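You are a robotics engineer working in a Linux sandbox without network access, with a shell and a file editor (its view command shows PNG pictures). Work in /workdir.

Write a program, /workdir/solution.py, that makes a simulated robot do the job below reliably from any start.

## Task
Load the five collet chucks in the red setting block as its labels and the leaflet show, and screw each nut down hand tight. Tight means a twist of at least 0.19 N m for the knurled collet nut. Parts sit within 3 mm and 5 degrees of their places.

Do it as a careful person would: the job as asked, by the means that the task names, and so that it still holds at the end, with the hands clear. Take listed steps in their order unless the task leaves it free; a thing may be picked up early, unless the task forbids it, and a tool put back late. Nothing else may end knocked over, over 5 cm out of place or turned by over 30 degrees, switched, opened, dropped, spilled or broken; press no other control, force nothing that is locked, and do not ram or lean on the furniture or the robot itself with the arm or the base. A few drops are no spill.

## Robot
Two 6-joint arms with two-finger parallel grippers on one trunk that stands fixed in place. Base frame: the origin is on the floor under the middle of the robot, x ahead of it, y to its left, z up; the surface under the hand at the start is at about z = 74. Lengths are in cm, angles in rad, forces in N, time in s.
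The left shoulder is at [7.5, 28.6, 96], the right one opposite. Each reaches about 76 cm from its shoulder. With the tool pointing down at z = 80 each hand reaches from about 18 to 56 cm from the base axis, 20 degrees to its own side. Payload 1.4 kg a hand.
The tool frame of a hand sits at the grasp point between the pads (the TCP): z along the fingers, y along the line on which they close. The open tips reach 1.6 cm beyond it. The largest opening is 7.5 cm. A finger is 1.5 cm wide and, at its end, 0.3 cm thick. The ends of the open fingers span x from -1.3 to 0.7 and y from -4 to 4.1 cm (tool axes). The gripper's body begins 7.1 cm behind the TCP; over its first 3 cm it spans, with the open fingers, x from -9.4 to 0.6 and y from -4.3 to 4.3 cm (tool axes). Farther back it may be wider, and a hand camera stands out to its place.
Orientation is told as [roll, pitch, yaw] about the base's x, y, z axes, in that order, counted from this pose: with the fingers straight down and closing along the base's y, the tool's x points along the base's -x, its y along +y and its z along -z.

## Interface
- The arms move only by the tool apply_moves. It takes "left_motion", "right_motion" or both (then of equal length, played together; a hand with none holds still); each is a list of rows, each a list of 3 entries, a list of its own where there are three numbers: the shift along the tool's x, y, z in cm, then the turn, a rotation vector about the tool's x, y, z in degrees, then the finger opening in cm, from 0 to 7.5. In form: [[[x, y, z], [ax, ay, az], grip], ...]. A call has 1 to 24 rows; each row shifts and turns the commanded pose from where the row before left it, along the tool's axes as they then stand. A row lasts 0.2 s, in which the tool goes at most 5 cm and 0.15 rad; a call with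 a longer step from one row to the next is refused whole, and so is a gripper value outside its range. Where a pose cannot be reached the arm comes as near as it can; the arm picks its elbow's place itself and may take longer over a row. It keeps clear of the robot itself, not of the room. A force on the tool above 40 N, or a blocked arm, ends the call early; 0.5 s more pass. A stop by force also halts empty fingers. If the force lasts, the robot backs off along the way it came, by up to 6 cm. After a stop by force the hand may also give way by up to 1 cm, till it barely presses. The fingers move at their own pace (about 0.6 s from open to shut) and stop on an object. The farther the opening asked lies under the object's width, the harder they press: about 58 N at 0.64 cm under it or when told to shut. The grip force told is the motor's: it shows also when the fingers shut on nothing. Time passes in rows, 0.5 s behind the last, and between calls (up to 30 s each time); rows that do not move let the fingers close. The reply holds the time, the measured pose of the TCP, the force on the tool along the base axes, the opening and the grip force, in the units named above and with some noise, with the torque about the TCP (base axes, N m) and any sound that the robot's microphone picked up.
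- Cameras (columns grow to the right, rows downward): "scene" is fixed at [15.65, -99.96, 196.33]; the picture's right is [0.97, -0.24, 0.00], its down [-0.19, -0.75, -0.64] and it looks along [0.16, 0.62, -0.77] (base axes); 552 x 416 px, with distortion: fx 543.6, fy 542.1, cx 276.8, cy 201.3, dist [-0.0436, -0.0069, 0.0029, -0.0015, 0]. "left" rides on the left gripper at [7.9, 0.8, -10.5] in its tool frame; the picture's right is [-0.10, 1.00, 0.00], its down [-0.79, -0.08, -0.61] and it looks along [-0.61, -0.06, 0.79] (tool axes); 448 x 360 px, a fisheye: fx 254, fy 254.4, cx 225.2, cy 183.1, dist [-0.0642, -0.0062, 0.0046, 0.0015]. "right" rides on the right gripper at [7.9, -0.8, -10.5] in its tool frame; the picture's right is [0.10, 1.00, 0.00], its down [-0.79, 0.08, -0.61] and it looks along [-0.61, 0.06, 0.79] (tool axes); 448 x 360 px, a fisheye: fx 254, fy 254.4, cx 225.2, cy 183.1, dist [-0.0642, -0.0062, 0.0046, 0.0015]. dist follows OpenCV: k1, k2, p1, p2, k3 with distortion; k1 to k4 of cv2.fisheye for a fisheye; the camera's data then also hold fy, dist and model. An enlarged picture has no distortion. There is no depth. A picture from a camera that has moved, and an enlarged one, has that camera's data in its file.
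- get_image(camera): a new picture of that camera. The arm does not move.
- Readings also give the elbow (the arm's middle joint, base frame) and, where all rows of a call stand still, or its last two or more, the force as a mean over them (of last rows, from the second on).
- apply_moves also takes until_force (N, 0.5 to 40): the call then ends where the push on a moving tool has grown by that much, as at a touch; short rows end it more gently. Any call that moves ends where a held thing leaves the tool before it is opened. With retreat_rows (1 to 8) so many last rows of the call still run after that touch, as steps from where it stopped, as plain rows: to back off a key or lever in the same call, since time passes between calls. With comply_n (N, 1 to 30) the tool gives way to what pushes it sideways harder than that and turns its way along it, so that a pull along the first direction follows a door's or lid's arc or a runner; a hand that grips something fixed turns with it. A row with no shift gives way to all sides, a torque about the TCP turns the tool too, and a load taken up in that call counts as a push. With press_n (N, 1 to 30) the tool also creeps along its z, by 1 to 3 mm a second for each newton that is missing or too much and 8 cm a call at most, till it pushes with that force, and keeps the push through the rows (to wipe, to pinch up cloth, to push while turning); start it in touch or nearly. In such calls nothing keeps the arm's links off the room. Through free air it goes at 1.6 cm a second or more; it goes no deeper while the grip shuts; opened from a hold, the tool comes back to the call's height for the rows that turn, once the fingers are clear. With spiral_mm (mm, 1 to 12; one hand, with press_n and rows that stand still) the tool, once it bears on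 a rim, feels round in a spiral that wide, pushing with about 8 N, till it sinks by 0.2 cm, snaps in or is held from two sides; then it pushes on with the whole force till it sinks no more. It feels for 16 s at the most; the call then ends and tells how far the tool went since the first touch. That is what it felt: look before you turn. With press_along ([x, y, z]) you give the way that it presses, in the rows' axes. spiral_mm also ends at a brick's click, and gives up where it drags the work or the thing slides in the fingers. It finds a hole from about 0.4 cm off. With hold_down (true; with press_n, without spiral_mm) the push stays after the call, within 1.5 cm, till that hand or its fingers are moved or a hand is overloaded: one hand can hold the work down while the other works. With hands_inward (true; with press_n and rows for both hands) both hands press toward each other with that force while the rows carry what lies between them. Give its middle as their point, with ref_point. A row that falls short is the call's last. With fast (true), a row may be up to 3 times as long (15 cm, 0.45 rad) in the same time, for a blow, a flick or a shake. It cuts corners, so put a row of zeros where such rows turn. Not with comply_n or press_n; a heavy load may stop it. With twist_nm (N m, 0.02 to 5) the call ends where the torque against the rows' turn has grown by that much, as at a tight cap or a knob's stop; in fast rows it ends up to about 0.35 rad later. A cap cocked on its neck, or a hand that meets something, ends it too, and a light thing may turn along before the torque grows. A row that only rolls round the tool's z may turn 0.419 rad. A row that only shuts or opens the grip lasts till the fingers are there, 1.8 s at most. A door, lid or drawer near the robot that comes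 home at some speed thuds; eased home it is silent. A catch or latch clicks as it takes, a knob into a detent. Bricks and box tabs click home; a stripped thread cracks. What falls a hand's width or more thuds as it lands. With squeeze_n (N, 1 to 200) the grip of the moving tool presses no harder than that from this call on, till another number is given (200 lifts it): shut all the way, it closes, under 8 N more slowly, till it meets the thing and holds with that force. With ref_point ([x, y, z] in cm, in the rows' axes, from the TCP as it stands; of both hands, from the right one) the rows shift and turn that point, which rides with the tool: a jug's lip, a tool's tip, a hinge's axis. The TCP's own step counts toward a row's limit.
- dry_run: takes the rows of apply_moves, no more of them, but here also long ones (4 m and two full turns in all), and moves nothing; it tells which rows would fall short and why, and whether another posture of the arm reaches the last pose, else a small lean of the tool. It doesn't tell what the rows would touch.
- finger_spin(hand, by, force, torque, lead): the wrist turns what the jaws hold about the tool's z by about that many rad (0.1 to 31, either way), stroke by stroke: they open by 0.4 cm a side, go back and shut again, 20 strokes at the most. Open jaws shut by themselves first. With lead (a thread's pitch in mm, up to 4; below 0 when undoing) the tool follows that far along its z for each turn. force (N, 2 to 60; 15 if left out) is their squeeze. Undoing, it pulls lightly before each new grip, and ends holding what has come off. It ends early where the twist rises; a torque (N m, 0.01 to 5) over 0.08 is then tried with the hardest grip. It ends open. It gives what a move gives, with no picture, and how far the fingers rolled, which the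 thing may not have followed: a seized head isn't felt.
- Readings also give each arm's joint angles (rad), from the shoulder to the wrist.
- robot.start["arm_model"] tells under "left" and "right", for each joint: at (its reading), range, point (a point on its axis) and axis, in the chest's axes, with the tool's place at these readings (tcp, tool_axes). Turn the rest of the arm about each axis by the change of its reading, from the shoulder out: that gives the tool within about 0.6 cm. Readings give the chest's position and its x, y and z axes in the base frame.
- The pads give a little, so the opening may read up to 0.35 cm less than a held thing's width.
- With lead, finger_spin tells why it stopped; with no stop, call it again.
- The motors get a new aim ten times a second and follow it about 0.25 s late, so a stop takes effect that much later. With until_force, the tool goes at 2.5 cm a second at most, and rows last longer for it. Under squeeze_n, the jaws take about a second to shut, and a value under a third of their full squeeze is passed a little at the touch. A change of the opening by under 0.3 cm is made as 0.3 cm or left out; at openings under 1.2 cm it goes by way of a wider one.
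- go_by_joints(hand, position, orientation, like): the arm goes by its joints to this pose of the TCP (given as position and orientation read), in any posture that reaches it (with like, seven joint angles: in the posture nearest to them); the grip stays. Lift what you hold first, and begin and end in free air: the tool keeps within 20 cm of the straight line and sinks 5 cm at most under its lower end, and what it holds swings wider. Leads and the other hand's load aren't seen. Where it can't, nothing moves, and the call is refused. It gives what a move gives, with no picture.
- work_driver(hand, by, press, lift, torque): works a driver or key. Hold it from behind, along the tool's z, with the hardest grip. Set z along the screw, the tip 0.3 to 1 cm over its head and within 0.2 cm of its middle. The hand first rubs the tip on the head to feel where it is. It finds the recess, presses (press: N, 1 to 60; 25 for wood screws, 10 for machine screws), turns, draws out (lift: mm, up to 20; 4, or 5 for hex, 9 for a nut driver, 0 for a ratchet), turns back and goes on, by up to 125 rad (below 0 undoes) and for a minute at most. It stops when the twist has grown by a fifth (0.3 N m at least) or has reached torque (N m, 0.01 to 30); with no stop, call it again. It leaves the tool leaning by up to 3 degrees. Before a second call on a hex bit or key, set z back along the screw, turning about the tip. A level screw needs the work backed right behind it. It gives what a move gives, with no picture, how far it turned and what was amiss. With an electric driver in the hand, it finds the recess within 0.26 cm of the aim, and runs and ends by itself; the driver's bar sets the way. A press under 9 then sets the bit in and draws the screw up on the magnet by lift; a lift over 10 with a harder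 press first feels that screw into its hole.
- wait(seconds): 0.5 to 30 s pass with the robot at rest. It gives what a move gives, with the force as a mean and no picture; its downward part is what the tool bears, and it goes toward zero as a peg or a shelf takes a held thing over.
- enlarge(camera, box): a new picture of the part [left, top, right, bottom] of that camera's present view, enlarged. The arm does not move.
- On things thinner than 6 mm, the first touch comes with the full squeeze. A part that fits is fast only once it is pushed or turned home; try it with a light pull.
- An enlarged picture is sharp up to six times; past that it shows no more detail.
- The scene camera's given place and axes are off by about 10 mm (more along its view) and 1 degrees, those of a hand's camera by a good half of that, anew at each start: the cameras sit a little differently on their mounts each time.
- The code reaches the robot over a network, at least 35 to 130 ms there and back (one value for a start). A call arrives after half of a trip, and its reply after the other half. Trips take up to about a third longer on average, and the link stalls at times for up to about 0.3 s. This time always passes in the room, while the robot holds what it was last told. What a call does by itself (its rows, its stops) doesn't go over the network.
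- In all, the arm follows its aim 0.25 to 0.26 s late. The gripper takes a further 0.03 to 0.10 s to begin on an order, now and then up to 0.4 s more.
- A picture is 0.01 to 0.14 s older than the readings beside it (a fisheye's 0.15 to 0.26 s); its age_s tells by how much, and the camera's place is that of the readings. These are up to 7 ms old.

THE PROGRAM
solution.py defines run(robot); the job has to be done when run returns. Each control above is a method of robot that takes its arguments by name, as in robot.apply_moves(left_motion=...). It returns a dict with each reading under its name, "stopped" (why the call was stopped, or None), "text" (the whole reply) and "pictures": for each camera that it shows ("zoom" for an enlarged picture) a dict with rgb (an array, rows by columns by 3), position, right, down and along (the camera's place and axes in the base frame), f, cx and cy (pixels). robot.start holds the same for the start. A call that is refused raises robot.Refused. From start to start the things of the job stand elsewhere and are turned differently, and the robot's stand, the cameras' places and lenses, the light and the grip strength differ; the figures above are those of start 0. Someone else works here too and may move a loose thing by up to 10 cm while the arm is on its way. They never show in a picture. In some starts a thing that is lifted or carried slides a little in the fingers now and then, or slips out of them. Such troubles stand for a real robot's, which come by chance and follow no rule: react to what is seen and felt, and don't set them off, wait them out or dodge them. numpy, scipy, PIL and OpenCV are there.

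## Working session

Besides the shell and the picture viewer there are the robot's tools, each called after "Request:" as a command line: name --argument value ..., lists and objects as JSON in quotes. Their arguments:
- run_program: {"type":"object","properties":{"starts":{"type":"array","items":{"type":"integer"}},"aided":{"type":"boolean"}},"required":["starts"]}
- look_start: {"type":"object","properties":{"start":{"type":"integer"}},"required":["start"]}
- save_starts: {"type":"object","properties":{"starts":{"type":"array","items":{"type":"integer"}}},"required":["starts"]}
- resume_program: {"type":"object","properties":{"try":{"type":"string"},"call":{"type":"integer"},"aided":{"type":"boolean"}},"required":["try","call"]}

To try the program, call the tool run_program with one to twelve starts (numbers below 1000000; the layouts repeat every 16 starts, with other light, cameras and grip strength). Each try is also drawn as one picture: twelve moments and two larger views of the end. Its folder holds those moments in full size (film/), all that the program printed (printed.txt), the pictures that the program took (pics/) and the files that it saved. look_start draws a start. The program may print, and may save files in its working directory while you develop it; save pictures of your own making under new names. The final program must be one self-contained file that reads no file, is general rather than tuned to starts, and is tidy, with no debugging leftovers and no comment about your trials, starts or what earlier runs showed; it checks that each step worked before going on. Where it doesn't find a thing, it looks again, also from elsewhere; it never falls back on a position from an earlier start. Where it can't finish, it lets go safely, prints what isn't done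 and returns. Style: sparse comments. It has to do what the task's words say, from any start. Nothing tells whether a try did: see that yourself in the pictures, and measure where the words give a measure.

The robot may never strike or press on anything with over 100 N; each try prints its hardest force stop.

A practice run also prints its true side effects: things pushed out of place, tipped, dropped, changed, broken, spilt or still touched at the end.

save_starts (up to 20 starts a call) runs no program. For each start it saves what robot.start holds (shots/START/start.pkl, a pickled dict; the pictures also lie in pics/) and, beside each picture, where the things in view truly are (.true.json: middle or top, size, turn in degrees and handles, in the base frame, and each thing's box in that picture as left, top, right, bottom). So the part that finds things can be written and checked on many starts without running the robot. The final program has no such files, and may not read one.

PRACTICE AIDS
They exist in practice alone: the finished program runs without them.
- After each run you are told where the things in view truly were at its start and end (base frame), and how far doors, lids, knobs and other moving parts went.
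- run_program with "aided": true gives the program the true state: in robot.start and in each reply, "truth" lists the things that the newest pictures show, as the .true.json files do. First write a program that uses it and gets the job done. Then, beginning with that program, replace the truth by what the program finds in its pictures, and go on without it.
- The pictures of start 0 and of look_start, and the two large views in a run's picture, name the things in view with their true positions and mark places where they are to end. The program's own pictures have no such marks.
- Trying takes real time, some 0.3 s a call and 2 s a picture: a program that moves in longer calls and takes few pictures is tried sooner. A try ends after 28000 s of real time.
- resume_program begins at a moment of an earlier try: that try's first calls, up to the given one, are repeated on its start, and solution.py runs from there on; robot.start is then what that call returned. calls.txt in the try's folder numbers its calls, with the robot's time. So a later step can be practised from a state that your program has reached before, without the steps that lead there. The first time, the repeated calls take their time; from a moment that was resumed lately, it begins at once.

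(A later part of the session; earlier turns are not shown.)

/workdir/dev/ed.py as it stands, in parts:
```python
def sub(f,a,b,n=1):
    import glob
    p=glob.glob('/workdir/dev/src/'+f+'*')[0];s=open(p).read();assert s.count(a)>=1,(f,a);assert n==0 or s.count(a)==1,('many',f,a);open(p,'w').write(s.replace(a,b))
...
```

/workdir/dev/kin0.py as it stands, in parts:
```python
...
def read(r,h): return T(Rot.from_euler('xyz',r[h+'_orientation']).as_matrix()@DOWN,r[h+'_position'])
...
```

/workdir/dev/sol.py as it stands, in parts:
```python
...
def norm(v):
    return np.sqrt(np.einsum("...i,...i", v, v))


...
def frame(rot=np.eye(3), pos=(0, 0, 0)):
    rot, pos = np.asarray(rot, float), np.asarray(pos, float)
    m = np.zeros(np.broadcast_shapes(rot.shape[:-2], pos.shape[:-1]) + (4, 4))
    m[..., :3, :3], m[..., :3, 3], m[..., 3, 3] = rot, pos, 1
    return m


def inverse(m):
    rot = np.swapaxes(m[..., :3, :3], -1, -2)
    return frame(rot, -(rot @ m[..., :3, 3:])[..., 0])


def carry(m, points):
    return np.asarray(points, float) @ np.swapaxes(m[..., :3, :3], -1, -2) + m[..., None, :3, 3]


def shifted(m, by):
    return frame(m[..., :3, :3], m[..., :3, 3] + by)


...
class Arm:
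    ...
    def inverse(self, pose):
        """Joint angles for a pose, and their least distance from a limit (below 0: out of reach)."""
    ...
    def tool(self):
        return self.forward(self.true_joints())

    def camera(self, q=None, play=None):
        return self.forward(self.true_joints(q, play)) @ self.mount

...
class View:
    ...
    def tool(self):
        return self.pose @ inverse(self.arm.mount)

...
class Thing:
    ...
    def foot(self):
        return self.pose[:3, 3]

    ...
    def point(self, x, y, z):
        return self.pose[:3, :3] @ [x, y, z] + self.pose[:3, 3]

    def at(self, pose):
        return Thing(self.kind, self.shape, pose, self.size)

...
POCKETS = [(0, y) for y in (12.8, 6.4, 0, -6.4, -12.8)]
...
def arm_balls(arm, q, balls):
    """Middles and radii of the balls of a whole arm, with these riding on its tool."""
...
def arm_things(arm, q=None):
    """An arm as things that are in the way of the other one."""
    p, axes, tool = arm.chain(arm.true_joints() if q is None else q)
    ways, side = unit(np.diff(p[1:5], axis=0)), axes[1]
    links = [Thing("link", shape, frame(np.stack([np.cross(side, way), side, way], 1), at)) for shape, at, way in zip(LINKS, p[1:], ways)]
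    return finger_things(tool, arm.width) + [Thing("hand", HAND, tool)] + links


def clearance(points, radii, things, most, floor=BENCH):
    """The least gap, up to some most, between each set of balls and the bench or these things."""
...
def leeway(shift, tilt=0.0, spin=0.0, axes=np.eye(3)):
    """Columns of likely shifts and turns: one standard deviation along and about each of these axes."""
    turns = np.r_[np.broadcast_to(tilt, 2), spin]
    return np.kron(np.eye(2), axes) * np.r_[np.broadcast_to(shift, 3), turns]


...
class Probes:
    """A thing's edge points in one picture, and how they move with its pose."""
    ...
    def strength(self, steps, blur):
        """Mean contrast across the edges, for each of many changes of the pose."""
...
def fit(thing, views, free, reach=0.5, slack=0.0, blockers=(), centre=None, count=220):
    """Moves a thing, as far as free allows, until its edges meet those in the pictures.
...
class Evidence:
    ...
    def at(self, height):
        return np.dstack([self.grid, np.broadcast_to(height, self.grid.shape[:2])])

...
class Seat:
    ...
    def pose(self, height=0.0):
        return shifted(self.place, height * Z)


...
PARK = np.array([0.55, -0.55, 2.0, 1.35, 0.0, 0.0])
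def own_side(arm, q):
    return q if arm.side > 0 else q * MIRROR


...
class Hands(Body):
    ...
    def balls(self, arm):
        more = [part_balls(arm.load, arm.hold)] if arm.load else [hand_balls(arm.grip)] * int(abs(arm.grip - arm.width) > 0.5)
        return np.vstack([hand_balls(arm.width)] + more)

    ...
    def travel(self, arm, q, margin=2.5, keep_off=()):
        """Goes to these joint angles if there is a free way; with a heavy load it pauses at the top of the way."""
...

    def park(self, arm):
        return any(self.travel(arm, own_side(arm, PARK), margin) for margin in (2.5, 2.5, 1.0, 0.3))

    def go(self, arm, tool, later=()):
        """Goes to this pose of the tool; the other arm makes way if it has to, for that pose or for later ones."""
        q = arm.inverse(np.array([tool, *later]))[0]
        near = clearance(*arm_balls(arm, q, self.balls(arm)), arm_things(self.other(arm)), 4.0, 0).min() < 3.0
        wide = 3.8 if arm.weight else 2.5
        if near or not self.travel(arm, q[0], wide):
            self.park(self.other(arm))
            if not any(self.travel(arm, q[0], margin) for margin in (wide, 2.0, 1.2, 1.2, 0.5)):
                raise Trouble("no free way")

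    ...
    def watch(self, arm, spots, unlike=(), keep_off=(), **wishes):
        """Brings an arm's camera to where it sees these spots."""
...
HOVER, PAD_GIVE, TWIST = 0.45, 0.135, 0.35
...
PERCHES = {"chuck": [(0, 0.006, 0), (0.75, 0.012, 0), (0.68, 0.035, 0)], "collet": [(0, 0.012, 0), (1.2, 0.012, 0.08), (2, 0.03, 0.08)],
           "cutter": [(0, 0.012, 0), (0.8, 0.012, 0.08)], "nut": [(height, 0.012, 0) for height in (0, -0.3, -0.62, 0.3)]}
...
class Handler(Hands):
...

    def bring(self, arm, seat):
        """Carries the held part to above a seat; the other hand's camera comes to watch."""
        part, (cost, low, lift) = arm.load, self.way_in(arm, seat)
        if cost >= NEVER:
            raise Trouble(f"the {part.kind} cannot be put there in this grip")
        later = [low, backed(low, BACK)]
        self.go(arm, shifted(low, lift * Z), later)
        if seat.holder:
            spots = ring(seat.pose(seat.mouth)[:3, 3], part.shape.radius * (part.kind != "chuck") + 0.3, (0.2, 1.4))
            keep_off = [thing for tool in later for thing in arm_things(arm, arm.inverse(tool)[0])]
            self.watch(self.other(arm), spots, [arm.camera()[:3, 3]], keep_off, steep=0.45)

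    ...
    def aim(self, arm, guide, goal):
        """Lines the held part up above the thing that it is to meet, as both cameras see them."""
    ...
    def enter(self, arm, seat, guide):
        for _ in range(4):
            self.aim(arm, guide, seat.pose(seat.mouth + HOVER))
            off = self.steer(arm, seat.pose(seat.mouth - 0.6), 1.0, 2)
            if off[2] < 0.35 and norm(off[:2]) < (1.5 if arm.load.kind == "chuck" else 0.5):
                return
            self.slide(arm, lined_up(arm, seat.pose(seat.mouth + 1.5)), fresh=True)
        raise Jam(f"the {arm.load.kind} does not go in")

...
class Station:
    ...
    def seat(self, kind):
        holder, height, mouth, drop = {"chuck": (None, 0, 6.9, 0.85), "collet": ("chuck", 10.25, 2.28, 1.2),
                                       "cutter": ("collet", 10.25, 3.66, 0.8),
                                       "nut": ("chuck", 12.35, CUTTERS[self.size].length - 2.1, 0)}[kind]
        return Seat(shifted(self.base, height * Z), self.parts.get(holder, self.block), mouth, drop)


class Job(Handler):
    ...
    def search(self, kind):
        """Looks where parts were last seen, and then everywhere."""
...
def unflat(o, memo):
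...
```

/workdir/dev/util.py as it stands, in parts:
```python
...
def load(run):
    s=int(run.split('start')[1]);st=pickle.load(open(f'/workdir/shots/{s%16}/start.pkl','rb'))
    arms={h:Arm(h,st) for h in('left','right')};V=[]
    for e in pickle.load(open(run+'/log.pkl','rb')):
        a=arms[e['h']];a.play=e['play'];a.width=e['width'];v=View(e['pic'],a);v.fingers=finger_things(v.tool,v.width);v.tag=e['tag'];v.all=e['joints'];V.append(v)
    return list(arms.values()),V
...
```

```bash
cd /workdir/dev; cat > q6.py <<'E'
from util import *
R={}
for f in sys.argv[2:]: R.update(pickle.load(open(f,'rb')))
PEN=float(sys.argv[1])
for f in sorted({f for f,i in R}):
    T=[R[f,i] for i in (0,1) if (f,i) in R]
    B=[(t[:,0]-PEN*(t[:,1:]**2).sum(1)).argmax() for _,_,t in T]
    if max(norm(t[b,1:]-t[0,1:]) for (_,_,t),b in zip(T,B))<.12 or T[0][0]=='stand' or 'surround' in f: continue
    views,th,al=unflat(pickle.load(open(f,'rb')),{})
    out=[]
    for choice in ([0,0],B):
        for v,(_,_,t),b in zip(views,T,choice):
            p=v.arm.camera(v.joints,v.play);v.pose=shifted(p,p[:3,:2]@t[b,1:])
        if 'guide' in f:
            arm=[v.arm for v in views if v.arm.load][0];part=arm.load
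            start=part.pose;axes=arm.tool[:3,:3];pivot=carry(arm.tool,[arm.pivot])[0]
            tr=part.at(start)
            met=fit(tr,views,leeway((0.25,0.1,0.25),(0.012+arm.slant/2,0.05),0.012,axes),.7,blockers=[t for t in al if t is not part],centre=pivot)
            out.append('%.2f(%.2f)'%(met,norm(tr.foot-start[:3,3])))
        else:
            part,holder=th;blk=al[0]
            base=min((blk.point(x,y,.75) for x,y in POCKETS),key=lambda p:norm(p[:2]-part.foot[:2]))+Z*{'chuck':0,'nut':12.35}.get(part.kind,10.25)
            rs=[]
            for h,tilt,hc in PERCHES[part.kind]:
                tr=part.at(frame(blk.pose[:3,:3],base+h*Z));rs.append((fit(tr,views,leeway((.08,.08,.1),tilt),.4,blockers=[t for t in al if not(t.kind==part.kind and norm(t.foot[:2]-base[:2])<1)])-hc,tr.foot[2]-base[2]))
            out.append('%.2f z%.2f'%max(rs))
    print(f[22:-4],T[0][0],*['%.2f>%.2f(%.2f)'%(t[0,0],t[b,0],norm(t[b,1:]-t[0,1:])) for (_,_,t),b in zip(T,B) if b],'|',*out)
E
timeout 500 python3 q6.py 0.3 /tmp/r1.pkl /tmp/r2.pkl | cut -c4-
```

```text
/n015_guide block 0.67>0.68(0.00) 0.69>0.78(0.18) | 0.67(0.23) 0.75(0.07)
/n017_guide block 0.60>0.63(0.10) 0.70>0.75(0.17) | 0.64(0.10) 0.67(0.20)
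/n021_locate block 0.60>0.67(0.40) 0.67>0.72(0.22) | 0.64 z0.26 0.67 z-0.01
/n025_guide block 0.30>0.44(0.49) 0.76>0.77(0.01) | 0.71(0.26) 0.65(0.55)
/n027_guide block 0.32>0.50(0.42) 0.71>0.72(0.02) | 0.57(0.46) 0.55(0.59)
/n029_guide block 0.38>0.60(0.40) | 0.65(0.51) 0.59(0.26)
/n031_locate block 0.71>0.72(0.18) 0.66>0.72(0.02) | 0.76 z0.72 0.63 z0.64
/n033_locate block 0.64>0.67(0.80) | 0.80 z0.05 0.80 z0.05
/n043_guide block 0.35>0.37(0.16) 0.53>0.60(0.05) | 0.64(0.63) 0.80(0.44)
/n047_guide block 0.38>0.73(0.48) 0.56>0.59(0.01) | 0.59(0.64) 0.58(0.18)
/n051_locate block 0.67>0.67(0.13) | 0.78 z0.02 0.78 z0.02
/n060_locate block 0.63>0.66(0.27) | 0.76 z0.68 0.67 z0.61
/n132_guide collet 0.66>0.84(0.17) | 0.84(0.30) 0.89(0.28)
/n136_guide collet 0.63>0.87(0.18) | 0.81(0.17) 0.84(0.04)
/n140_guide collet 0.63>0.84(0.19) | 0.81(0.35) 0.88(0.21)
/n171_guide cutter 0.23>0.77(0.51) 0.47>0.54(0.02) | 0.60(0.12) 0.73(0.07)
/n173_guide cutter 0.69>0.78(0.44) | 0.67(0.12) 0.72(0.09)
/n199_locate chuck 0.04>0.12(0.51) | 0.79 z-0.48 0.79 z-0.48
/n005_guide block 0.28>0.55(0.84) 0.77>0.77(0.00) | 0.62(0.17) 0.61(0.69)
/n013_locate block 0.77>0.78(0.06) 0.62>0.68(0.23) | 0.66 z0.68 0.71 z0.64
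/n019_guide block 0.28>0.61(0.65) 0.69>0.70(0.00) | 0.65(0.56) 0.67(0.55)
/n021_guide block 0.47>0.57(0.48) 0.74>0.75(0.00) | 0.64(0.41) 0.68(0.44)
/n023_guide block 0.34>0.60(0.60) 0.74>0.74(0.00) | 0.61(0.08) 0.70(0.04)
/n027_locate block 0.75>0.77(0.07) 0.58>0.60(0.30) | 0.63 z0.70 0.71 z0.64
/n029_locate block 0.72>0.74(0.09) 0.68>0.73(0.27) | 0.81 z-0.12 0.82 z-0.10
/n034_guide block 0.17>0.64(0.91) 0.52>0.58(0.28) | 0.65(0.41) 0.60(0.48)
/n036_guide block 0.51>0.68(0.20) 0.54>0.54(0.01) | 0.60(0.35) 0.58(0.31)
/n038_guide block 0.44>0.67(0.57) 0.54>0.56(0.27) | 0.58(0.33) 0.66(0.26)
/n040_guide block 0.32>0.65(0.91) | 0.51(0.17) 0.57(0.18)
/n042_guide block 0.20>0.59(0.82) 0.53>0.58(0.28) | 0.59(0.28) 0.66(0.62)
/n044_locate block 0.53>0.63(0.18) | 0.65 z0.63 0.70 z0.72
/n064_locate block 0.33>0.59(0.30) 0.49>0.61(0.23) | 0.65 z0.35 0.82 z0.62
/n095_guide chuck 0.54>0.59(0.15) 0.43>0.65(0.66) | 0.72(0.38) 0.48(0.76)
/n097_guide chuck 0.53>0.66(0.47) 0.53>0.76(0.53) | 0.60(0.25) 0.59(0.28)
/n099_guide chuck 0.51>0.65(0.47) 0.50>0.70(0.50) | 0.81(0.05) 0.76(0.50)
/n101_locate chuck 0.57>0.68(0.37) 0.45>0.80(0.44) | 0.55 z0.30 0.81 z0.11
/n139_guide collet 0.37>0.74(0.49) | 0.65(0.22) 0.82(0.21)
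/n141_guide collet 0.40>0.65(0.55) 0.76>0.76(0.00) | 0.58(0.11) 0.88(0.26)
/n143_guide collet 0.36>0.66(0.53) 0.75>0.75(0.00) | 0.66(0.74) 0.85(0.19)
/n145_guide collet 0.35>0.70(0.40) 0.79>0.79(0.00) | 0.76(0.39) 0.83(0.69)
/n147_guide collet 0.33>0.65(0.54) 0.77>0.77(0.00) | 0.65(0.43) 0.84(0.23)
/n149_guide collet 0.34>0.73(0.51) | 0.55(0.11) 0.88(0.66)
/n151_guide collet 0.35>0.68(0.43) 0.73>0.74(0.00) | 0.67(0.70) 0.85(0.26)
/n153_guide collet 0.35>0.70(0.51) | 0.59(0.22) 0.84(0.46)
/n155_guide collet 0.31>0.69(0.51) | 0.52(0.34) 0.58(0.56)
/n157_guide collet 0.38>0.72(0.54) | 0.49(0.18) 0.52(0.68)
/n159_locate collet 0.32>0.71(0.51) | 0.21 z-0.10 0.24 z-0.05
/n183_guide collet 0.52>0.84(0.49) 0.46>0.85(0.75) | 0.78(0.24) 0.74(0.24)
/n185_guide collet 0.50>0.81(0.48) 0.47>0.68(0.50) | 0.85(0.13) 0.82(0.53)
/n187_locate collet 0.56>0.83(0.48) 0.45>0.78(0.76) | 0.58 z0.04 0.68 z0.03
/n203_guide collet 0.46>0.74(0.21) | 0.75(0.48) 0.82(0.42)
/n233_guide cutter 0.67>0.69(0.39) | 0.65(0.08) 0.62(0.08)
/n235_guide cutter 0.68>0.78(0.16) 0.70>0.73(0.00) | 0.67(0.04) 0.65(0.17)
/n263_guide cutter 0.60>0.69(0.49) | 0.67(0.08) 0.64(0.56)
/n265_guide cutter 0.63>0.68(0.53) | 0.77(0.22) 0.70(0.31)
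/n267_guide cutter 0.67>0.70(0.41) | 0.77(0.06) 0.75(0.05)
/n269_guide chuck 0.59>0.69(0.33) 0.54>0.70(0.37) | 0.78(0.24) 0.79(0.59)
/n271_guide chuck 0.62>0.67(0.36) 0.53>0.83(0.55) | 0.80(0.06) 0.81(0.34)
/n273_locate chuck 0.65>0.72(0.38) 0.47>0.82(0.56) | 0.57 z0.53 0.70 z0.07
/n021_locate block 0.54>0.61(0.21) 0.58>0.59(0.01) | 0.70 z0.68 0.63 z0.71
/n023_locate block 0.66>0.70(0.19) 0.55>0.72(0.27) | 0.61 z0.13 0.67 z-0.06
/n029_guide block 0.76>0.78(0.03) 0.52>0.66(0.26) | 0.78(0.36) 0.75(0.42)
/n033_locate block 0.61>0.62(0.03) 0.57>0.59(0.22) | 0.79 z0.70 0.69 z0.90
/n035_locate block 0.76>0.76(0.14) 0.58>0.63(0.10) | 0.77 z0.01 0.77 z0.04
/n043_guide block 0.75>0.78(0.25) | 0.65(0.11) 0.64(0.23)
/n057_guide block 0.39>0.48(0.20) 0.78>0.79(0.02) | 0.72(0.20) 0.59(0.07)
/n113_guide collet 0.72>0.72(0.00) 0.56>0.77(0.26) | 0.86(0.16) 0.90(0.17)
/n124_guide collet 0.54>0.71(0.18) 0.80>0.80(0.00) | 0.80(0.49) 0.95(0.32)
/n126_guide collet 0.50>0.60(0.17) 0.75>0.75(0.00) | 0.83(0.05) 0.92(0.23)
/n128_guide collet 0.51>0.69(0.17) 0.78>0.78(0.00) | 0.79(0.03) 0.91(0.17)
/n130_guide collet 0.52>0.66(0.17) 0.76>0.76(0.00) | 0.83(0.02) 0.93(0.16)
/n132_guide collet 0.54>0.69(0.17) 0.78>0.79(0.00) | 0.81(0.07) 0.95(0.23)
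/n134_guide collet 0.52>0.67(0.17) 0.75>0.75(0.00) | 0.86(0.02) 0.96(0.16)
/n136_guide collet 0.51>0.66(0.17) 0.78>0.78(0.00) | 0.82(0.03) 0.95(0.20)
/n138_guide collet 0.51>0.67(0.17) 0.74>0.75(0.00) | 0.86(0.04) 0.96(0.17)
/n182_guide collet 0.52>0.78(0.27) | 0.89(0.15) 0.89(0.12)
/n218_locate chuck 0.15>0.36(0.41) | 0.54 z-0.05 0.56 z0.06
/n005_guide block 0.35>0.43(0.53) 0.70>0.70(0.00) | 0.65(0.29) 0.63(0.61)
/n007_guide block 0.41>0.50(0.45) 0.63>0.64(0.00) | 0.56(0.21) 0.52(0.40)
/n011_locate block 0.55>0.67(0.37) | 0.63 z-0.08 0.66 z-0.12
/n017_guide block 0.58>0.64(0.15) 0.52>0.52(0.01) | 0.65(0.05) 0.76(0.20)
/n019_locate block 0.66>0.67(0.26) | 0.72 z-0.09 0.78 z-0.09
/n025_guide block 0.28>0.53(0.56) | 0.63(0.27) 0.69(0.27)
/n027_guide block 0.43>0.52(0.34) | 0.65(0.15) 0.50(0.29)
/n037_guide block 0.32>0.50(0.59) 0.66>0.67(0.00) | 0.66(0.40) 0.65(0.58)
/n039_guide block 0.32>0.55(0.38) | 0.60(0.84) 0.61(0.68)
/n041_guide block 0.27>0.50(0.27) 0.66>0.66(0.00) | 0.57(0.65) 0.64(0.37)
/n045_locate block 0.71>0.70(0.12) | 0.78 z-0.01 0.79 z-0.03
/n281_locate chuck 0.34>0.89(0.48) | 0.55 z-0.08 0.60 z0.05
/n286_guide cutter 0.73>0.73(0.00) 0.78>0.78(0.17) | 0.74(0.09) 0.65(0.15)
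/n305_guide cutter 0.74>0.82(0.22) 0.78>0.78(0.00) | 0.64(0.16) 0.54(0.33)
/n343_guide chuck 0.59>0.66(0.20) | 0.72(0.02) 0.77(0.02)
/n345_locate chuck 0.56>0.72(0.12) | 0.64 z0.02 0.68 z-0.00
/n017_guide block 0.51>0.70(0.24) | 0.68(0.30) 0.65(0.42)
/n019_guide block 0.62>0.62(0.01) 0.48>0.66(0.27) | 0.63(0.09) 0.68(0.19)
/n021_locate block 0.62>0.63(0.00) 0.57>0.69(0.86) | 0.67 z0.74 0.60 z0.78
/n032_guide block 0.43>0.46(0.38) 0.71>0.71(0.00) | 0.68(0.23) 0.59(0.18)
/n034_guide block 0.38>0.46(0.40) 0.71>0.71(0.00) | 0.69(0.09) 0.60(0.34)
/n053_locate block 0.67>0.72(0.14) 0.69>0.70(0.06) | 0.60 z0.11 0.74 z-0.06
/n058_guide block 0.42>0.73(0.27) | 0.66(0.33) 0.65(0.47)
/n062_locate block 0.80>0.80(0.02) 0.65>0.84(0.57) | 0.81 z0.60 0.69 z0.83
/n064_locate block 0.54>0.61(0.17) 0.62>0.62(0.07) | 0.79 z0.06 0.78 z-0.02
/n163_guide cutter 0.60>0.64(0.17) | 0.66(0.20) 0.65(0.31)
/n178_guide cutter 0.32>0.78(0.47) 0.64>0.64(0.00) | 0.56(0.31) 0.71(0.15)
/n180_guide cutter 0.31>0.76(0.35) | 0.60(0.04) 0.71(0.43)
/n182_guide chuck 0.50>0.66(0.31) | 0.63(0.49) 0.63(0.50)
/n184_guide chuck 0.56>0.69(0.32) | 0.67(0.24) 0.65(0.22)
/n188_guide chuck 0.54>0.74(0.14) | 0.66(0.05) 0.69(0.04)
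/n199_guide cutter 0.78>0.79(0.01) 0.68>0.77(0.40) | 0.67(0.08) 0.61(0.29)
/n014_locate block 0.60>0.61(0.18) | 0.74 z0.64 0.75 z0.65
/n024_locate block 0.69>0.69(0.01) 0.69>0.71(0.17) | 0.64 z0.69 0.63 z0.65
/n038_guide block 0.45>0.49(0.12) 0.62>0.63(0.00) | 0.71(0.20) 0.72(0.28)
/n042_locate block 0.53>0.57(0.30) 0.53>0.62(0.07) | 0.53 z0.81 0.50 z0.74
/n044_locate block 0.55>0.62(0.23) 0.59>0.60(0.05) | 0.52 z0.78 0.66 z0.66
/n055_guide block 0.63>0.72(0.30) | 0.55(0.28) 0.86(0.18)
/n061_locate block 0.60>0.64(0.27) 0.67>0.68(0.00) | 0.65 z0.78 0.62 z0.64
/n063_locate block 0.65>0.67(0.15) | 0.61 z0.62 0.60 z0.57
/n065_locate block 0.64>0.68(0.85) 0.62>0.64(0.04) | 0.55 z-0.20 0.61 z-0.10
/n072_guide block 0.59>0.59(0.03) 0.70>0.70(0.16) | 0.63(0.21) 0.65(0.16)
/n074_guide block 0.71>0.72(0.16) | 0.62(0.02) 0.63(0.17)
/n076_locate block 0.54>0.68(0.24) | 0.60 z0.03 0.72 z-0.13
/n110_locate chuck 0.45>0.57(0.15) 0.77>0.77(0.00) | 0.59 z0.02 0.64 z0.03
/n179_guide collet 0.50>0.87(0.23) | 0.70(0.45) 0.69(0.33)
/n238_guide cutter 0.65>0.76(0.29) 0.75>0.76(0.11) | 0.67(0.19) 0.72(0.19)
```

```bash
cd /workdir/dev; cat > q4b.py <<'E'
from util import *
import time,re
G=np.stack(np.meshgrid(*[np.linspace(-.9,.9,41)]*2,indexing='ij'),-1)
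def tries(thing,view,blockers,blur):
    start=view.pose;shifts=G.reshape(-1,2)@start[:3,:2].T
    p=Probes(thing,view,thing.middle,blockers,220);c=[np.zeros(3)]
    if len(p.uv):
        s=(p.strength(np.c_[-shifts,0*shifts],blur)/len(p.uv)).reshape(41,41)-.1*(G**2).sum(-1)
        c+=list(shifts[np.argsort(-np.where(s==ndimage.maximum_filter(s,5),s,-9).ravel())[:3]])
    out=[]
    for i,by in enumerate(c):
        view.pose=shifted(start,by)
        met=fit(thing,[view],leeway(0),.1 if i else .45,.25,blockers)
        out.append((met,*((view.eye-start[:3,3])@start[:3,:2])))
    view.pose=start
    return np.array(out)
if __name__=='__main__':
  res={};t=time.time()
  for run in sys.argv[3:]:
    for f in sorted(glob.glob(f'/workdir/runs/{run}/n*.pkl')):
        tag=f[:-4].split('_')[-1]
        if tag not in('guide','locate','surround'): continue
        views,th,al=unflat(pickle.load(open(f,'rb')),{})
        g=th[1] if tag=='locate' else th[0]
        for i,v in enumerate(views):
            v.pose=v.arm.camera(v.joints,v.play)
            res[f,i]=(g.kind,len(Probes(g,v,g.middle,al,220).uv),tries(g,v,al,float(sys.argv[2])))
    pickle.dump(res,open(sys.argv[1],'wb'))
  print((time.time()-t)/len(res))
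E
(timeout 560 python3 q4b.py /tmp/s1.pkl .04 024_start54 024_start55 024_start58 & timeout 560 python3 q4b.py /tmp/s2.pkl .04 024_start79 024_start32 024_start61; wait)
cat > q7.py <<'E'
from util import *
from collections import defaultdict
def load_(*fs):
    R={}
    for f in fs: R.update(pickle.load(open(f,'rb')))
    return R
R,S=load_('/tmp/r1.pkl','/tmp/r2.pkl'),load_('/tmp/s1.pkl','/tmp/s2.pkl')
D=defaultdict(list)
sc=lambda t:t[:,0]-.3*(t[:,1:]**2).sum(1)
for k in R:
    a,b=R[k][2],S[k][2];d=norm(a[sc(a).argmax(),1:]-b[sc(b).argmax(),1:])
    D[R[k][0]].append(((sc(b).max()-sc(a).max())*(d>.1),sc(b).argmax()))
for k,v in D.items(): v=np.array(v);print(k,len(v),'better',(v[:,0]>.05).sum(),'worse',(v[:,0]<-.05).sum(),np.bincount(v[:,1].astype(int)))
E
python3 q7.py
```

```text
0.08756629719868016
0.08426975922099805
block 292 better 3 worse 4 [109 157  23   3]
chuck 583 better 1 worse 0 [289 287   5   2]
collet 378 better 1 worse 0 [228 150]
cutter 166 better 1 worse 0 [73 86  7]
stand 104 better 0 worse 0 [19 83  2]
```

```bash
cd /workdir/dev; grep -n "slack\|leeway(0)" src/*.py | cut -c1-170; python3 - <<'E'
import glob,re,numpy as np
from collections import defaultdict
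D=defaultdict(list)
for d in sorted(glob.glob('/workdir/runs/02[34]_*')):
    kind=None;last=None
    for l in open(d+'/log.txt'):
        m=re.search(r'MOVE (\D+?)\d*@.* to (\w+) ',l)
        if m: kind=m[1] if m[2]!='None' else None;last=None
        if 'TROUBLE' in l: kind=None
        m=re.search(r'^\[(\d+).*steer \d \[(.*?)\]',l)
        if m: last=(float(m[2].split()[2]),np.hypot(*map(float,m[2].split()[:2])),d[-7:],m[1])
        if 'SAVED' in l and kind and last: D[kind].append(last);kind=None
for k,v in D.items():
    z=np.array([x[0] for x in v]);print(k,len(z),np.percentile(z,[5,50,90,97]).round(2),[(round(x[0],2),round(x[1],2),*x[2:]) for x in sorted(v)[-6:]])
E
```

```text
src/30_calib.py:59:def pair_up(a, b, view_a, view_b, slack):
src/30_calib.py:66:    likeness[abs(unit(np.cross(ra, base)) @ rb.T) > slack] = 0
src/30_calib.py:67:    likeness[(ra @ base)[:, None] < (rb @ base)[None] - slack] = 0
src/30_calib.py:75:def find_tracks(views, found, slack):
src/30_calib.py:85:        pairs = pair_up(found[i][k], found[j][k], views[i], views[j], slack)
src/35_fit.py:62:def fit(thing, views, free, reach=0.5, slack=0.0, blockers=(), centre=None, count=220):
src/35_fit.py:65:    With slack, each camera may shift by about that much too. Gives the share of the edges that were met.
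src/35_fit.py:76:            view.pose = shifted(view.pose, -slack * view.pose[:3, :2] @ by)
src/35_fit.py:97:                row[:, k + 2 * i:k + 2 * i + 2] = p.normal * slack
src/40_find.py:453:                if fit(thing, [trial], leeway(0), 0.35, 0.2, things, count=120) > 0.4]
src/45_plan.py:76:def tool_costs(arm, tools, widths, lift, things, least, slack=0.0):
src/45_plan.py:77:    """How awkward it is to close the hand in these poses and lift, or the reverse. Within slack, misses are graded."""
src/45_plan.py:85:        alive = np.nonzero((room > 0.02 - slack / 10) & (free > least - slack))[0]
src/70_handle.py:211:            known = fit(guide, views, leeway(0), 0.45, 0.25, self.things)
src/70_handle.py:257:            known = fit(seat.holder, views, leeway(0), 0.45, 0.25, self.things)
src/70_handle.py:281:        known = fit(holder, [view], leeway(0), 0.45, 0.25, self.things)
chuck 118 [-0.11  0.03  0.13  0.18] [(0.16, np.float64(0.13), 'start61', '264'), (0.18, np.float64(0.07), 'start79', '237'), (0.18, np.float64(0.08), 'start68', '66'), (0.22, np.float64(0.24), 'start80', '324'), (0.31, np.float64(0.32), 'start82', '144'), (3.52, np.float64(2.06), 'start80', '364')]
collet 115 [-0.11  0.03  0.19  0.27] [(0.23, np.float64(0.08), 'start33', '417'), (0.25, np.float64(0.02), 'start72', '709'), (0.28, np.float64(0.04), 'start82', '436'), (0.36, np.float64(0.02), 'start89', '486'), (0.73, np.float64(0.23), 'start81', '646'), (0.76, np.float64(0.35), 'start32', '582')]
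cutter 113 [-0.18  0.05  0.16  0.62] [(0.26, np.float64(0.03), 'start88', '944'), (0.5, np.float64(0.07), 'start52', '835'), (0.69, np.float64(0.16), 'start54', '778'), (0.99, np.float64(0.48), 'start81', '1275'), (1.16, np.float64(0.14), 'start61', '702'), (1.4, np.float64(0.16), 'start55', '785')]
nut 105 [0.06 0.16 0.21 0.37] [(0.25, np.float64(0.07), 'start50', '1440'), (0.27, np.float64(0.11), 'start32', '932'), (0.38, np.float64(0.1), 'start87', '1023'), (0.5, np.float64(0.08), 'start82', '892'), (0.55, np.float64(0.13), 'start54', '1417'), (0.61, np.float64(0.09), 'start89', '1286')]
```

```bash
cd /workdir/dev; awk -F'[][ ]' '$2>=335 && $2<=385' ../runs/023_start80/log.txt | cut -c1-150; echo;  awk -F'[][ ]' '$2>=690 && $2<=710' ../runs/024_start61/log.txt | cut -c1-150; echo;  awk -F'[][ ]' '$2>=772 && $2<=792' ../runs/024_start55/log.txt | cut -c1-150;  echo;  awk -F'[][ ]' '$2>=572 && $2<=590' ../runs/024_start32/log.txt | cut -c1-150
```

```text
[335 t571 r945 c70] TROUBLE out of reach
[335 t571 r945 c70] SAVED 
[335 t571 r946 c70] MOVE chuck@[26.7 32.1 76. ] left 4.32 to 12 [ 51.43 -22.74  74.75] 11.65 80.00
[337 t573 r949 c70] n056_pregrasp 0.84 [0.04 0.01 0.03]
[340 t575 r953 c70] n057_pregrasp 0.89 [ 0.04 -0.11 -0.07]
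[343 t579 r957 c71] closed 2.56 2.76 [-0.03 -0.04  0.08  0.   -0.01  0.  ]
[347 t584 r967 c71] n058_hold 0.92 [-0.3   0.14 -0.41] [-1.45 -2.95 -0.02]
[351 t602 r999 c71] watch 20.85 20.02
[353 t602 r1005 c74] n059_hold 0.73 [ 0.26 -0.06  0.01] [-0.09 -0.52  0.01]
[355 t602 r1013 c74] n060_guide 0.57
[355 t602 r1013 c74] n061_hold 0.71 [-0.03 -0.08 -0.05] [-0.02  0.    0.  ]
[358 t609 r1019 c74] steer 2 [-0.05  0.08 -0.21] [ 0.04 -0.07  0.  ]
[360 t609 r1023 c75] n062_guide 0.57
[360 t609 r1026 c78] n063_hold 0.70 [-0.05  0.18  0.29] [ 0.22 -0.01 -0.03]
[361 t614 r1034 c78] steer 0 [-0.08  0.16 -0.19] [-0.56 -0.28  0.  ]
[362 t615 r1038 c78] steer 0 [ 0.8  -0.56  2.96] [1.27 1.77 0.  ]
[364 t620 r1048 c78] steer 1 [ 1.61 -1.29  3.52] [4.18 3.51 0.  ]
[367 t624 r1054 c78] SAVED 
[369 t624 r1060 c78] n064_locate 0.64 0.50 [-0.42  0.14  0.6 ] [ 0.07 -0.01  1.  ] (0.42 0.50 0.50)
[372 t632 r1070 c78] n065_surround right 2.42 -166.16 0.68 [0.07 0.04 0.03]
[381 t659 r1115 c78] twist 2.57 -166.16 -164.90 -0.07 [-0.6  0.   5.5] [-0.05 -0.03  0.1 ] None

[691 t953 r1598 c78] steer 1 [-0.   -0.04 -0.07] [-0.06  0.33  0.  ]
[693 t953 r1601 c78] n156_guide 0.85
[693 t953 r1601 c78] n157_hold 0.92 [-0.05 -0.07 -0.13] [ 0.13  0.24 -0.  ]
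[696 t956 r1605 c78] steer 2 [0.   0.04 0.12] [-0.49  0.38  0.  ]
[698 t956 r1608 c78] n158_guide 0.86
[698 t956 r1608 c78] n159_hold 0.94 [ 0.05 -0.02  0.03] [-0.04  0.07 -0.  ]
[699 t958 r1610 c78] steer 0 [ 0.07 -0.01 -0.11] [-0.38  0.33  0.  ]
[700 t959 r1612 c78] steer 0 [0.08 0.05 0.61] [-0.69  0.66  0.  ]
[702 t962 r1618 c78] steer 1 [0.11 0.08 1.16] [-0.48  0.9   0.  ]
[705 t966 r1624 c78] SAVED 
[707 t966 r1627 c79] n160_locate 0.84 0.76 [-0.01 -0.01  0.05] [0.01 0.01 1.  ] (0.76 0.55)
[707 t966 r1627 c79] SAVED 
[707 t966 r1627 c79] SAVED 
[707 t966 r1628 c80] MOVE nut@[26.3  5.8 75.2] left 0.37 to 6 [50.21 12.53 87.1 ] 2.01 20.00
[710 t974 r1637 c80] n161_pregrasp 0.73 [ 0.04 -0.13 -0.  ]

[772 t1033 r1756 c109] n193_guide 0.86
[772 t1033 r1756 c109] n194_hold 0.89 [ 0.02 -0.11 -0.08] [-0.89  0.84 -0.02]
[774 t1036 r1760 c109] steer 1 [-0.01 -0.05 -0.18] [-0.15  0.08  0.  ]
[776 t1036 r1762 c109] n195_guide 0.84
[776 t1036 r1762 c109] n196_hold 0.88 [ 0.05 -0.04 -0.05] [-0.27  0.12 -0.01]
[779 t1038 r1766 c109] steer 2 [ 0.02 -0.13 -0.08] [ 0.19 -0.11  0.  ]
[781 t1038 r1770 c109] n197_guide 0.85
[781 t1038 r1770 c109] n198_hold 0.87 [-0.01  0.03  0.02] [-0.32  0.61  0.01]
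[782 t1040 r1772 c109] steer 0 [ 0.06 -0.02 -0.19] [ 0.02 -0.04  0.  ]
[783 t1041 r1774 c109] steer 0 [0.1  0.09 0.83] [-0.21  0.3   0.  ]
[785 t1044 r1780 c109] steer 1 [0.12 0.1  1.4 ] [-0.77  1.16  0.  ]
[788 t1048 r1787 c109] SAVED 
[790 t1048 r1790 c109] n199_locate 0.85 0.74 [-0.    0.    0.03] [ 0. -0.  1.] (0.74 0.49)
[790 t1048 r1790 c109] SAVED 
[790 t1048 r1790 c109] MOVE cutter6@[ 54.1 -34.9  79.1] right 0.76 to 6 [56.02  7.96 85.  ] 5.46 50.00

[573 t835 r1353 c68] watch 21.32 18.92
[575 t835 r1356 c69] n109_guide 0.74
[575 t835 r1356 c69] n110_hold 0.82 [ 0.26  0.12 -0.14] [ 0.52 -5.62  0.03]
[576 t837 r1358 c69] steer 0 [-0.01 -0.01 -0.04] [-0.02  0.6   0.  ]
[578 t837 r1361 c69] n111_guide 0.75
[578 t837 r1361 c69] n112_hold 0.69 [-0.02  0.04 -0.01] [ 0.02  0.2  -0.  ]
[580 t840 r1363 c69] steer 1 [0.11 0.07 0.33] [-0.44  0.81  0.  ]
[582 t842 r1366 c69] steer 1 [ 0.35 -0.04  0.76] [-0.49  1.35  0.  ]
[585 t846 r1371 c69] SAVED 
[587 t846 r1374 c69] n113_locate 0.83 0.76 [0.01 0.03 0.04] [ 0.   -0.01  1.  ] (0.76 0.23 0.37)
[587 t846 r1374 c69] SAVED 
[587 t846 r1374 c70] SAVED 
[587 t846 r1375 c70] MOVE cutter10@[ 47.4 -33.4  78.4] right 0.12 to 10 [ 51.35 -16.33  85.  ] 5.67 20.00
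[589 t851 r1380 c70] n114_pregrasp 0.86 [-0.03 -0.08 -0.01]
```

```bash
cd /workdir/dev; cat ed.py | head -30; sed -n 445,463p src/40_find.py; python3 - <<'E'
from ed import *
s=open('src/35_fit.py').read()
s=s.rstrip('\n')+'''


def align(thing, views, blockers):
    """Shifts each camera till its picture shows a known thing in its place; gives the least share of the edges met."""
    grid, shares = np.stack(np.meshgrid(*[np.linspace(-0.9, 0.9, 41)] * 2), -1), []
    for view in views:
        start, probes, trials = view.pose, Probes(thing, view, thing.middle, blockers, 220), []
        shifts = grid.reshape(-1, 2) @ start[:3, :2].T
        score = probes.strength(np.c_[-shifts, 0 * shifts], 0.04) / (len(probes.uv) + 1) - 0.1 * norm(shifts) ** 2
        peaks = np.where(score == ndimage.maximum_filter(score.reshape(grid.shape[:2]), 5).ravel(), score, -1)
        for by, reach, handicap in [(0, 0.45, 0)] + [(by, 0.1, 0.05) for by in shifts[np.argsort(-peaks)[:2]]]:
            view.pose = shifted(start, by)
            met = fit(thing, [view], leeway(0), reach, 0.25, blockers)
            trials.append((met - handicap - 0.3 * norm(view.eye - start[:3, 3]) ** 2, met, view.pose))
        _, met, view.pose = max(trials, key=lambda trial: trial[0])
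        shares.append(met)
    return min(shares)
'''
open('src/35_fit.py','w').write(s)
sub('70','known = fit(guide, views, leeway(0), 0.45, 0.25, self.things)','known = align(guide, views, self.things)')
sub('70','known = fit(seat.holder, views, leeway(0), 0.45, 0.25, self.things)','known = align(seat.holder, views, self.things)')
sub('70','known = fit(holder, [view], leeway(0), 0.45, 0.25, self.things)','known = align(holder, [view], self.things)')
sub('65','''    def park(self, arm):
        return any(self.travel(arm, own_side(arm, PARK), margin) for margin in (2.5, 2.5, 1.0, 0.3))
''','''    def park(self, arm):
        """Takes an arm out of the way; the other one goes first if it bars the way."""
        other = self.other(arm)
        for mover, margin in ((arm, 2.5), (arm, 2.5), (other, 2.5), (arm, 2.5), (other, 1.0), (arm, 1.0), (arm, 0.3)):
            if self.travel(mover, own_side(mover, PARK), margin) and mover is arm:
                return

    def apart(self, arm, q):
        return clearance(*arm_balls(arm, q, self.balls(arm)), arm_things(self.other(arm)), 4.0, 0).min()
''')
sub('65','''        q = arm.inverse(np.array([tool, *later]))[0]
        near = clearance(*arm_balls(arm, q, self.balls(arm)), arm_things(self.other(arm)), 4.0, 0).min() < 3.0
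        wide = 3.8 if arm.weight else 2.5
        if near or not self.travel(arm, q[0], wide):
            self.park(self.other(arm))
            if not any(self.travel(arm, q[0], margin) for margin in (wide, 2.0, 1.2, 1.2, 0.5)):
''','''        q, wide = arm.inverse(np.array([tool, *later]))[0], 3.8 if arm.weight else 2.5
        if self.apart(arm, q) < 3.0 or not self.travel(arm, q[0], wide):
            self.park(self.other(arm))
            if self.apart(arm, q) < 1.0 or not any(self.travel(arm, q[0], margin) for margin in (wide, 2.0, 1.2, 1.2, 0.5)):
''')
sub('70','''    def bring(self, arm, seat):
        """Carries the held part to above a seat; the other hand's camera comes to watch."""''','''    def bring(self, arm, seat, unlike=()):
        """Carries the held part to above a seat; the other hand's camera comes to watch."""''')
sub('70','self.watch(self.other(arm), spots, [arm.camera()[:3, 3]], keep_off, steep=0.45)','self.watch(self.other(arm), spots, [arm.camera()[:3, 3], *unlike], keep_off, steep=0.45)')
sub('70','''        for _ in range(4):
            self.aim(arm, guide, seat.pose(seat.mouth + HOVER))
''','''        """Gets the held part's foot into the mouth of its seat; after two misses it is watched from elsewhere."""
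        for attempt in range(6):
            if attempt in (2, 4):
                self.bring(arm, seat, [self.other(arm).camera()[:3, 3]])
            self.aim(arm, guide, seat.pose(seat.mouth + HOVER))
''')
E
grep -n "park(" src/*.py; cat mock.py | head -80
```

```text
def sub(f,a,b,n=1):
    import glob
    p=glob.glob('/workdir/dev/src/'+f+'*')[0];s=open(p).read();assert s.count(a)>=1,(f,a);assert n==0 or s.count(a)==1,('many',f,a);open(p,'w').write(s.replace(a,b))
def redo(f,name,new):
    """replace a whole def (top-level or method) by name"""
    import glob,re
    p=glob.glob('/workdir/dev/src/'+f+'*')[0];s=open(p).read()
    m=re.search(r'^( *)def %s\(.*?\n(?=\n*(?:\1\S|\S|\Z))'%name,s,re.S|re.M);assert m,name
    open(p,'w').write(s[:m.start()]+new.strip('\n')+'\n'*bool(new.strip())+s[m.end():])

def level(views, arms, tracks, tips, things):
    """Calibrates again, now with the known heights of things that rest on the bench."""
    rows, heights = [], []
    for thing in things:
        number = tracks[0].max() + 1 + len(heights)
        trials = [(views.index(view), copy.copy(view)) for view in best_views(thing, views, things, 7)]
        seen = [(number, i, trial.own_rays(trial.project(thing.middle))) for i, trial in trials
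                if fit(thing, [trial], leeway(0), 0.35, 0.2, things, count=120) > 0.4]
        if len(seen) > 2:
            rows += seen
            heights.append((number, thing.middle[2] + BENCH - thing.foot[2]))
    if rows:
        adjust(views, arms, [np.concatenate([a, b]) for a, b in zip(tracks, zip(*rows))], tips, np.repeat([0.004, 0.002, 0.0012], 3), heights)
    for thing in things:
        thing.pose[2, 3] = BENCH
        thing.rating = fit(thing, best_views(thing, views, things, 8), leeway((0.3, 0.3, 0), 0, 0.01), 0.6, blockers=things)


src/65_hands.py:45:    def park(self, arm):
src/65_hands.py:59:            self.park(self.other(arm))
src/80_job.py:108:            self.park(self.other(arm))
"""Kinematic stand-in: no physics, no pictures. usage: mock.py S...  (runs /workdir/solution.py on stored worlds)"""
import sys,os,pickle,types,importlib.util,time
os.environ['OMP_NUM_THREADS']=os.environ['OPENBLAS_NUM_THREADS']='1'
import numpy as np
def loadsol(path='/workdir/solution.py'):
    spec=importlib.util.spec_from_file_location('solution',path);m=importlib.util.module_from_spec(spec);sys.modules['solution']=m;spec.loader.exec_module(m);del sys.modules['solution'];return m
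class Refused(Exception):pass
class Mock:
    Refused=Refused
    def __init__(s,m):
        s.m=m;s.start=pickle.load(open('/workdir/shots/0/start.pkl','rb'));arms=[m.Arm(h,s.start) for h in('left','right')]
        s.pose={a.name:a.read.copy() for a in arms};s.w={a.name:a.width for a in arms};s.t=0;s.job=None
        s.mount={a.name:a.given_mount for a in arms};s.twisted=0;s.pics=0;s.tight=set()
    def reply(s,stopped=None):
        r=dict(clock=s.t,stopped=stopped,text='clock')
        for h,p in s.pose.items():
            a=[a for a in s.job.arms if a.name==h][0]
            if a.weight:
                q=a.inverse(a.root@s.m.inverse(a.given_root)@p)[0];p=a.given_root@s.m.inverse(a.root)@a.forward(q+s.m.YIELD*a.weight*a.leverage(q))
            r[h+'_position']=p[:3,3].tolist();r[h+'_orientation']=s.m.Rotation.from_matrix(p[:3,:3]@s.m.DOWN).as_euler('xyz').tolist();r[h+'_width']=s.w[h]
            r[h+'_ft_force']=[0,0,0];r[h+'_torque']=[0,0,0];r[h+'_grasp_force']=0
        s.last=r;return r
    def wait(s,seconds):s.t+=seconds;return s.reply()
    def apply_moves(s,**k):
        stopped=None
        for h in s.pose:
            rows=k.get(h+'_motion')
            if rows is None:continue
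            if not 1<=len(rows)<=24:raise Refused('rows')
            for d,a,g in rows:
                roll=np.hypot(*a[:2])<1e-6
                if np.linalg.norm(d)>5 or np.linalg.norm(a)>np.degrees(.419 if roll else .15) or not 0<=g<=7.5:raise Refused(f'row {d} {a} {g}')
                if k.get('twist_nm')==.35 and any('nut' in t.parts for t in s.job.stations):
                    s.twisted+=np.radians(np.linalg.norm(a))
                    if s.twisted>25:stopped='the torque grew';break
                s.pose[h]=s.pose[h]@s.m.nudge(np.r_[d,np.radians(a)])
            if g>0:s.w[h]=g
            elif len(rows)==1 and 'squeeze_n' in k:
                arm=[a for a in s.job.arms if a.name==h][0];p=arm.tool[:3,3];s.t+=1
                t=min((t for t in s.job.things if len(t.shape.outline)),key=lambda t:s.m.norm(s.m.carry(t.pose,np.outer(np.linspace(.2,.95,12)*t.shape.length,s.m.Z))-p).min()+(.4 if t.kind=='cutter' else 0)-.8*(t.kind=='nut'))
                s.w[h]=min([g[1] for g in s.m.grip_places(t.kind,t.shape)],key=lambda w:abs(w+s.m.SPARE-s.w[h]))-.135
            n=len(rows)
        s.t+=.2*n+.6;return s.reply(stopped)
    def enlarge(s,camera,box):
        s.t+=.15;r=s.reply();a=[a for a in s.job.arms if a.name==camera][0];c=a.pose_in(r)@s.mount[camera];s.pics+=1
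        r['pictures']={'zoom':dict(rgb=np.full((448,448,3),128,np.uint8),f=250,cx=224,cy=224,position=c[:3,3],right=c[:3,0],down=c[:3,1],along=c[:3,2])};return r
def play(s):
    m=loadsol();r=Mock(m);m.fit=lambda *a,**k:.8;m.ring_agrees=lambda *a:True
    os.makedirs(f'/tmp/m/{s}',exist_ok=True);os.chdir(f'/tmp/m/{s}');os.system('rm -f *')
    class J(m.spied(m.Job)):
        def note(self,tag,views=(),things=(),*w): super().note(tag,(),(),*w)
        def save(self,tag=''):
            if self.robot.n<150: super().save(tag)
        def locate(self,part,seat):
            h=super().locate(part,seat)
            if part.kind=='nut' and r.twisted>25:r.twisted=0;h=-m.NUT_TRAVEL;part.pose=seat.pose(h)
            if part.kind=='chuck' and part not in r.tight:r.tight.add(part);h=.85
            return h
        def sweep(self): pass
    j=r.job=J(r);j.things=m.unflat(pickle.load(open(f'/workdir/keep/world{s}.pkl','rb')),{});j.bench=np.load(f'/workdir/keep/bench{s}.npy')
    j.stations=[m.Station(j.things[0],p,z) for p,z in zip(m.POCKETS,m.SIZES)]
    from util import truth
    T=truth(s);off=np.r_[j.things[2].foot[:2]-[u for u in T if 'purple' in u['name']][0]['centre'][:2],0]
    for u in T:
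        if u['name']=='collet chuck' and min(m.norm(t.middle-off-u['centre']) for t in j.things)>2:
            j.things.append(m.new_part('chuck',0,m.lying(m.CHUCK,u['centre']+off,np.radians(u.get('turn',0)),np.radians(90-u['tilt']))))
    t0=time.process_time();j.work();L=open('log.txt').read()
    print(s,'sim %.0f calls %d pics %d cpu %.0f moves %d trouble %d'%(r.t,j.robot.n,r.pics,time.process_time()-t0,L.count('MOVE'),L.count('TROUBLE')),set(l.split('TROUBLE')[1] for l in L.splitlines() if 'TROUBLE' in l),flush=True)
if __name__=='__main__':
    for s in sys.argv[1:]:play(int(s))
```

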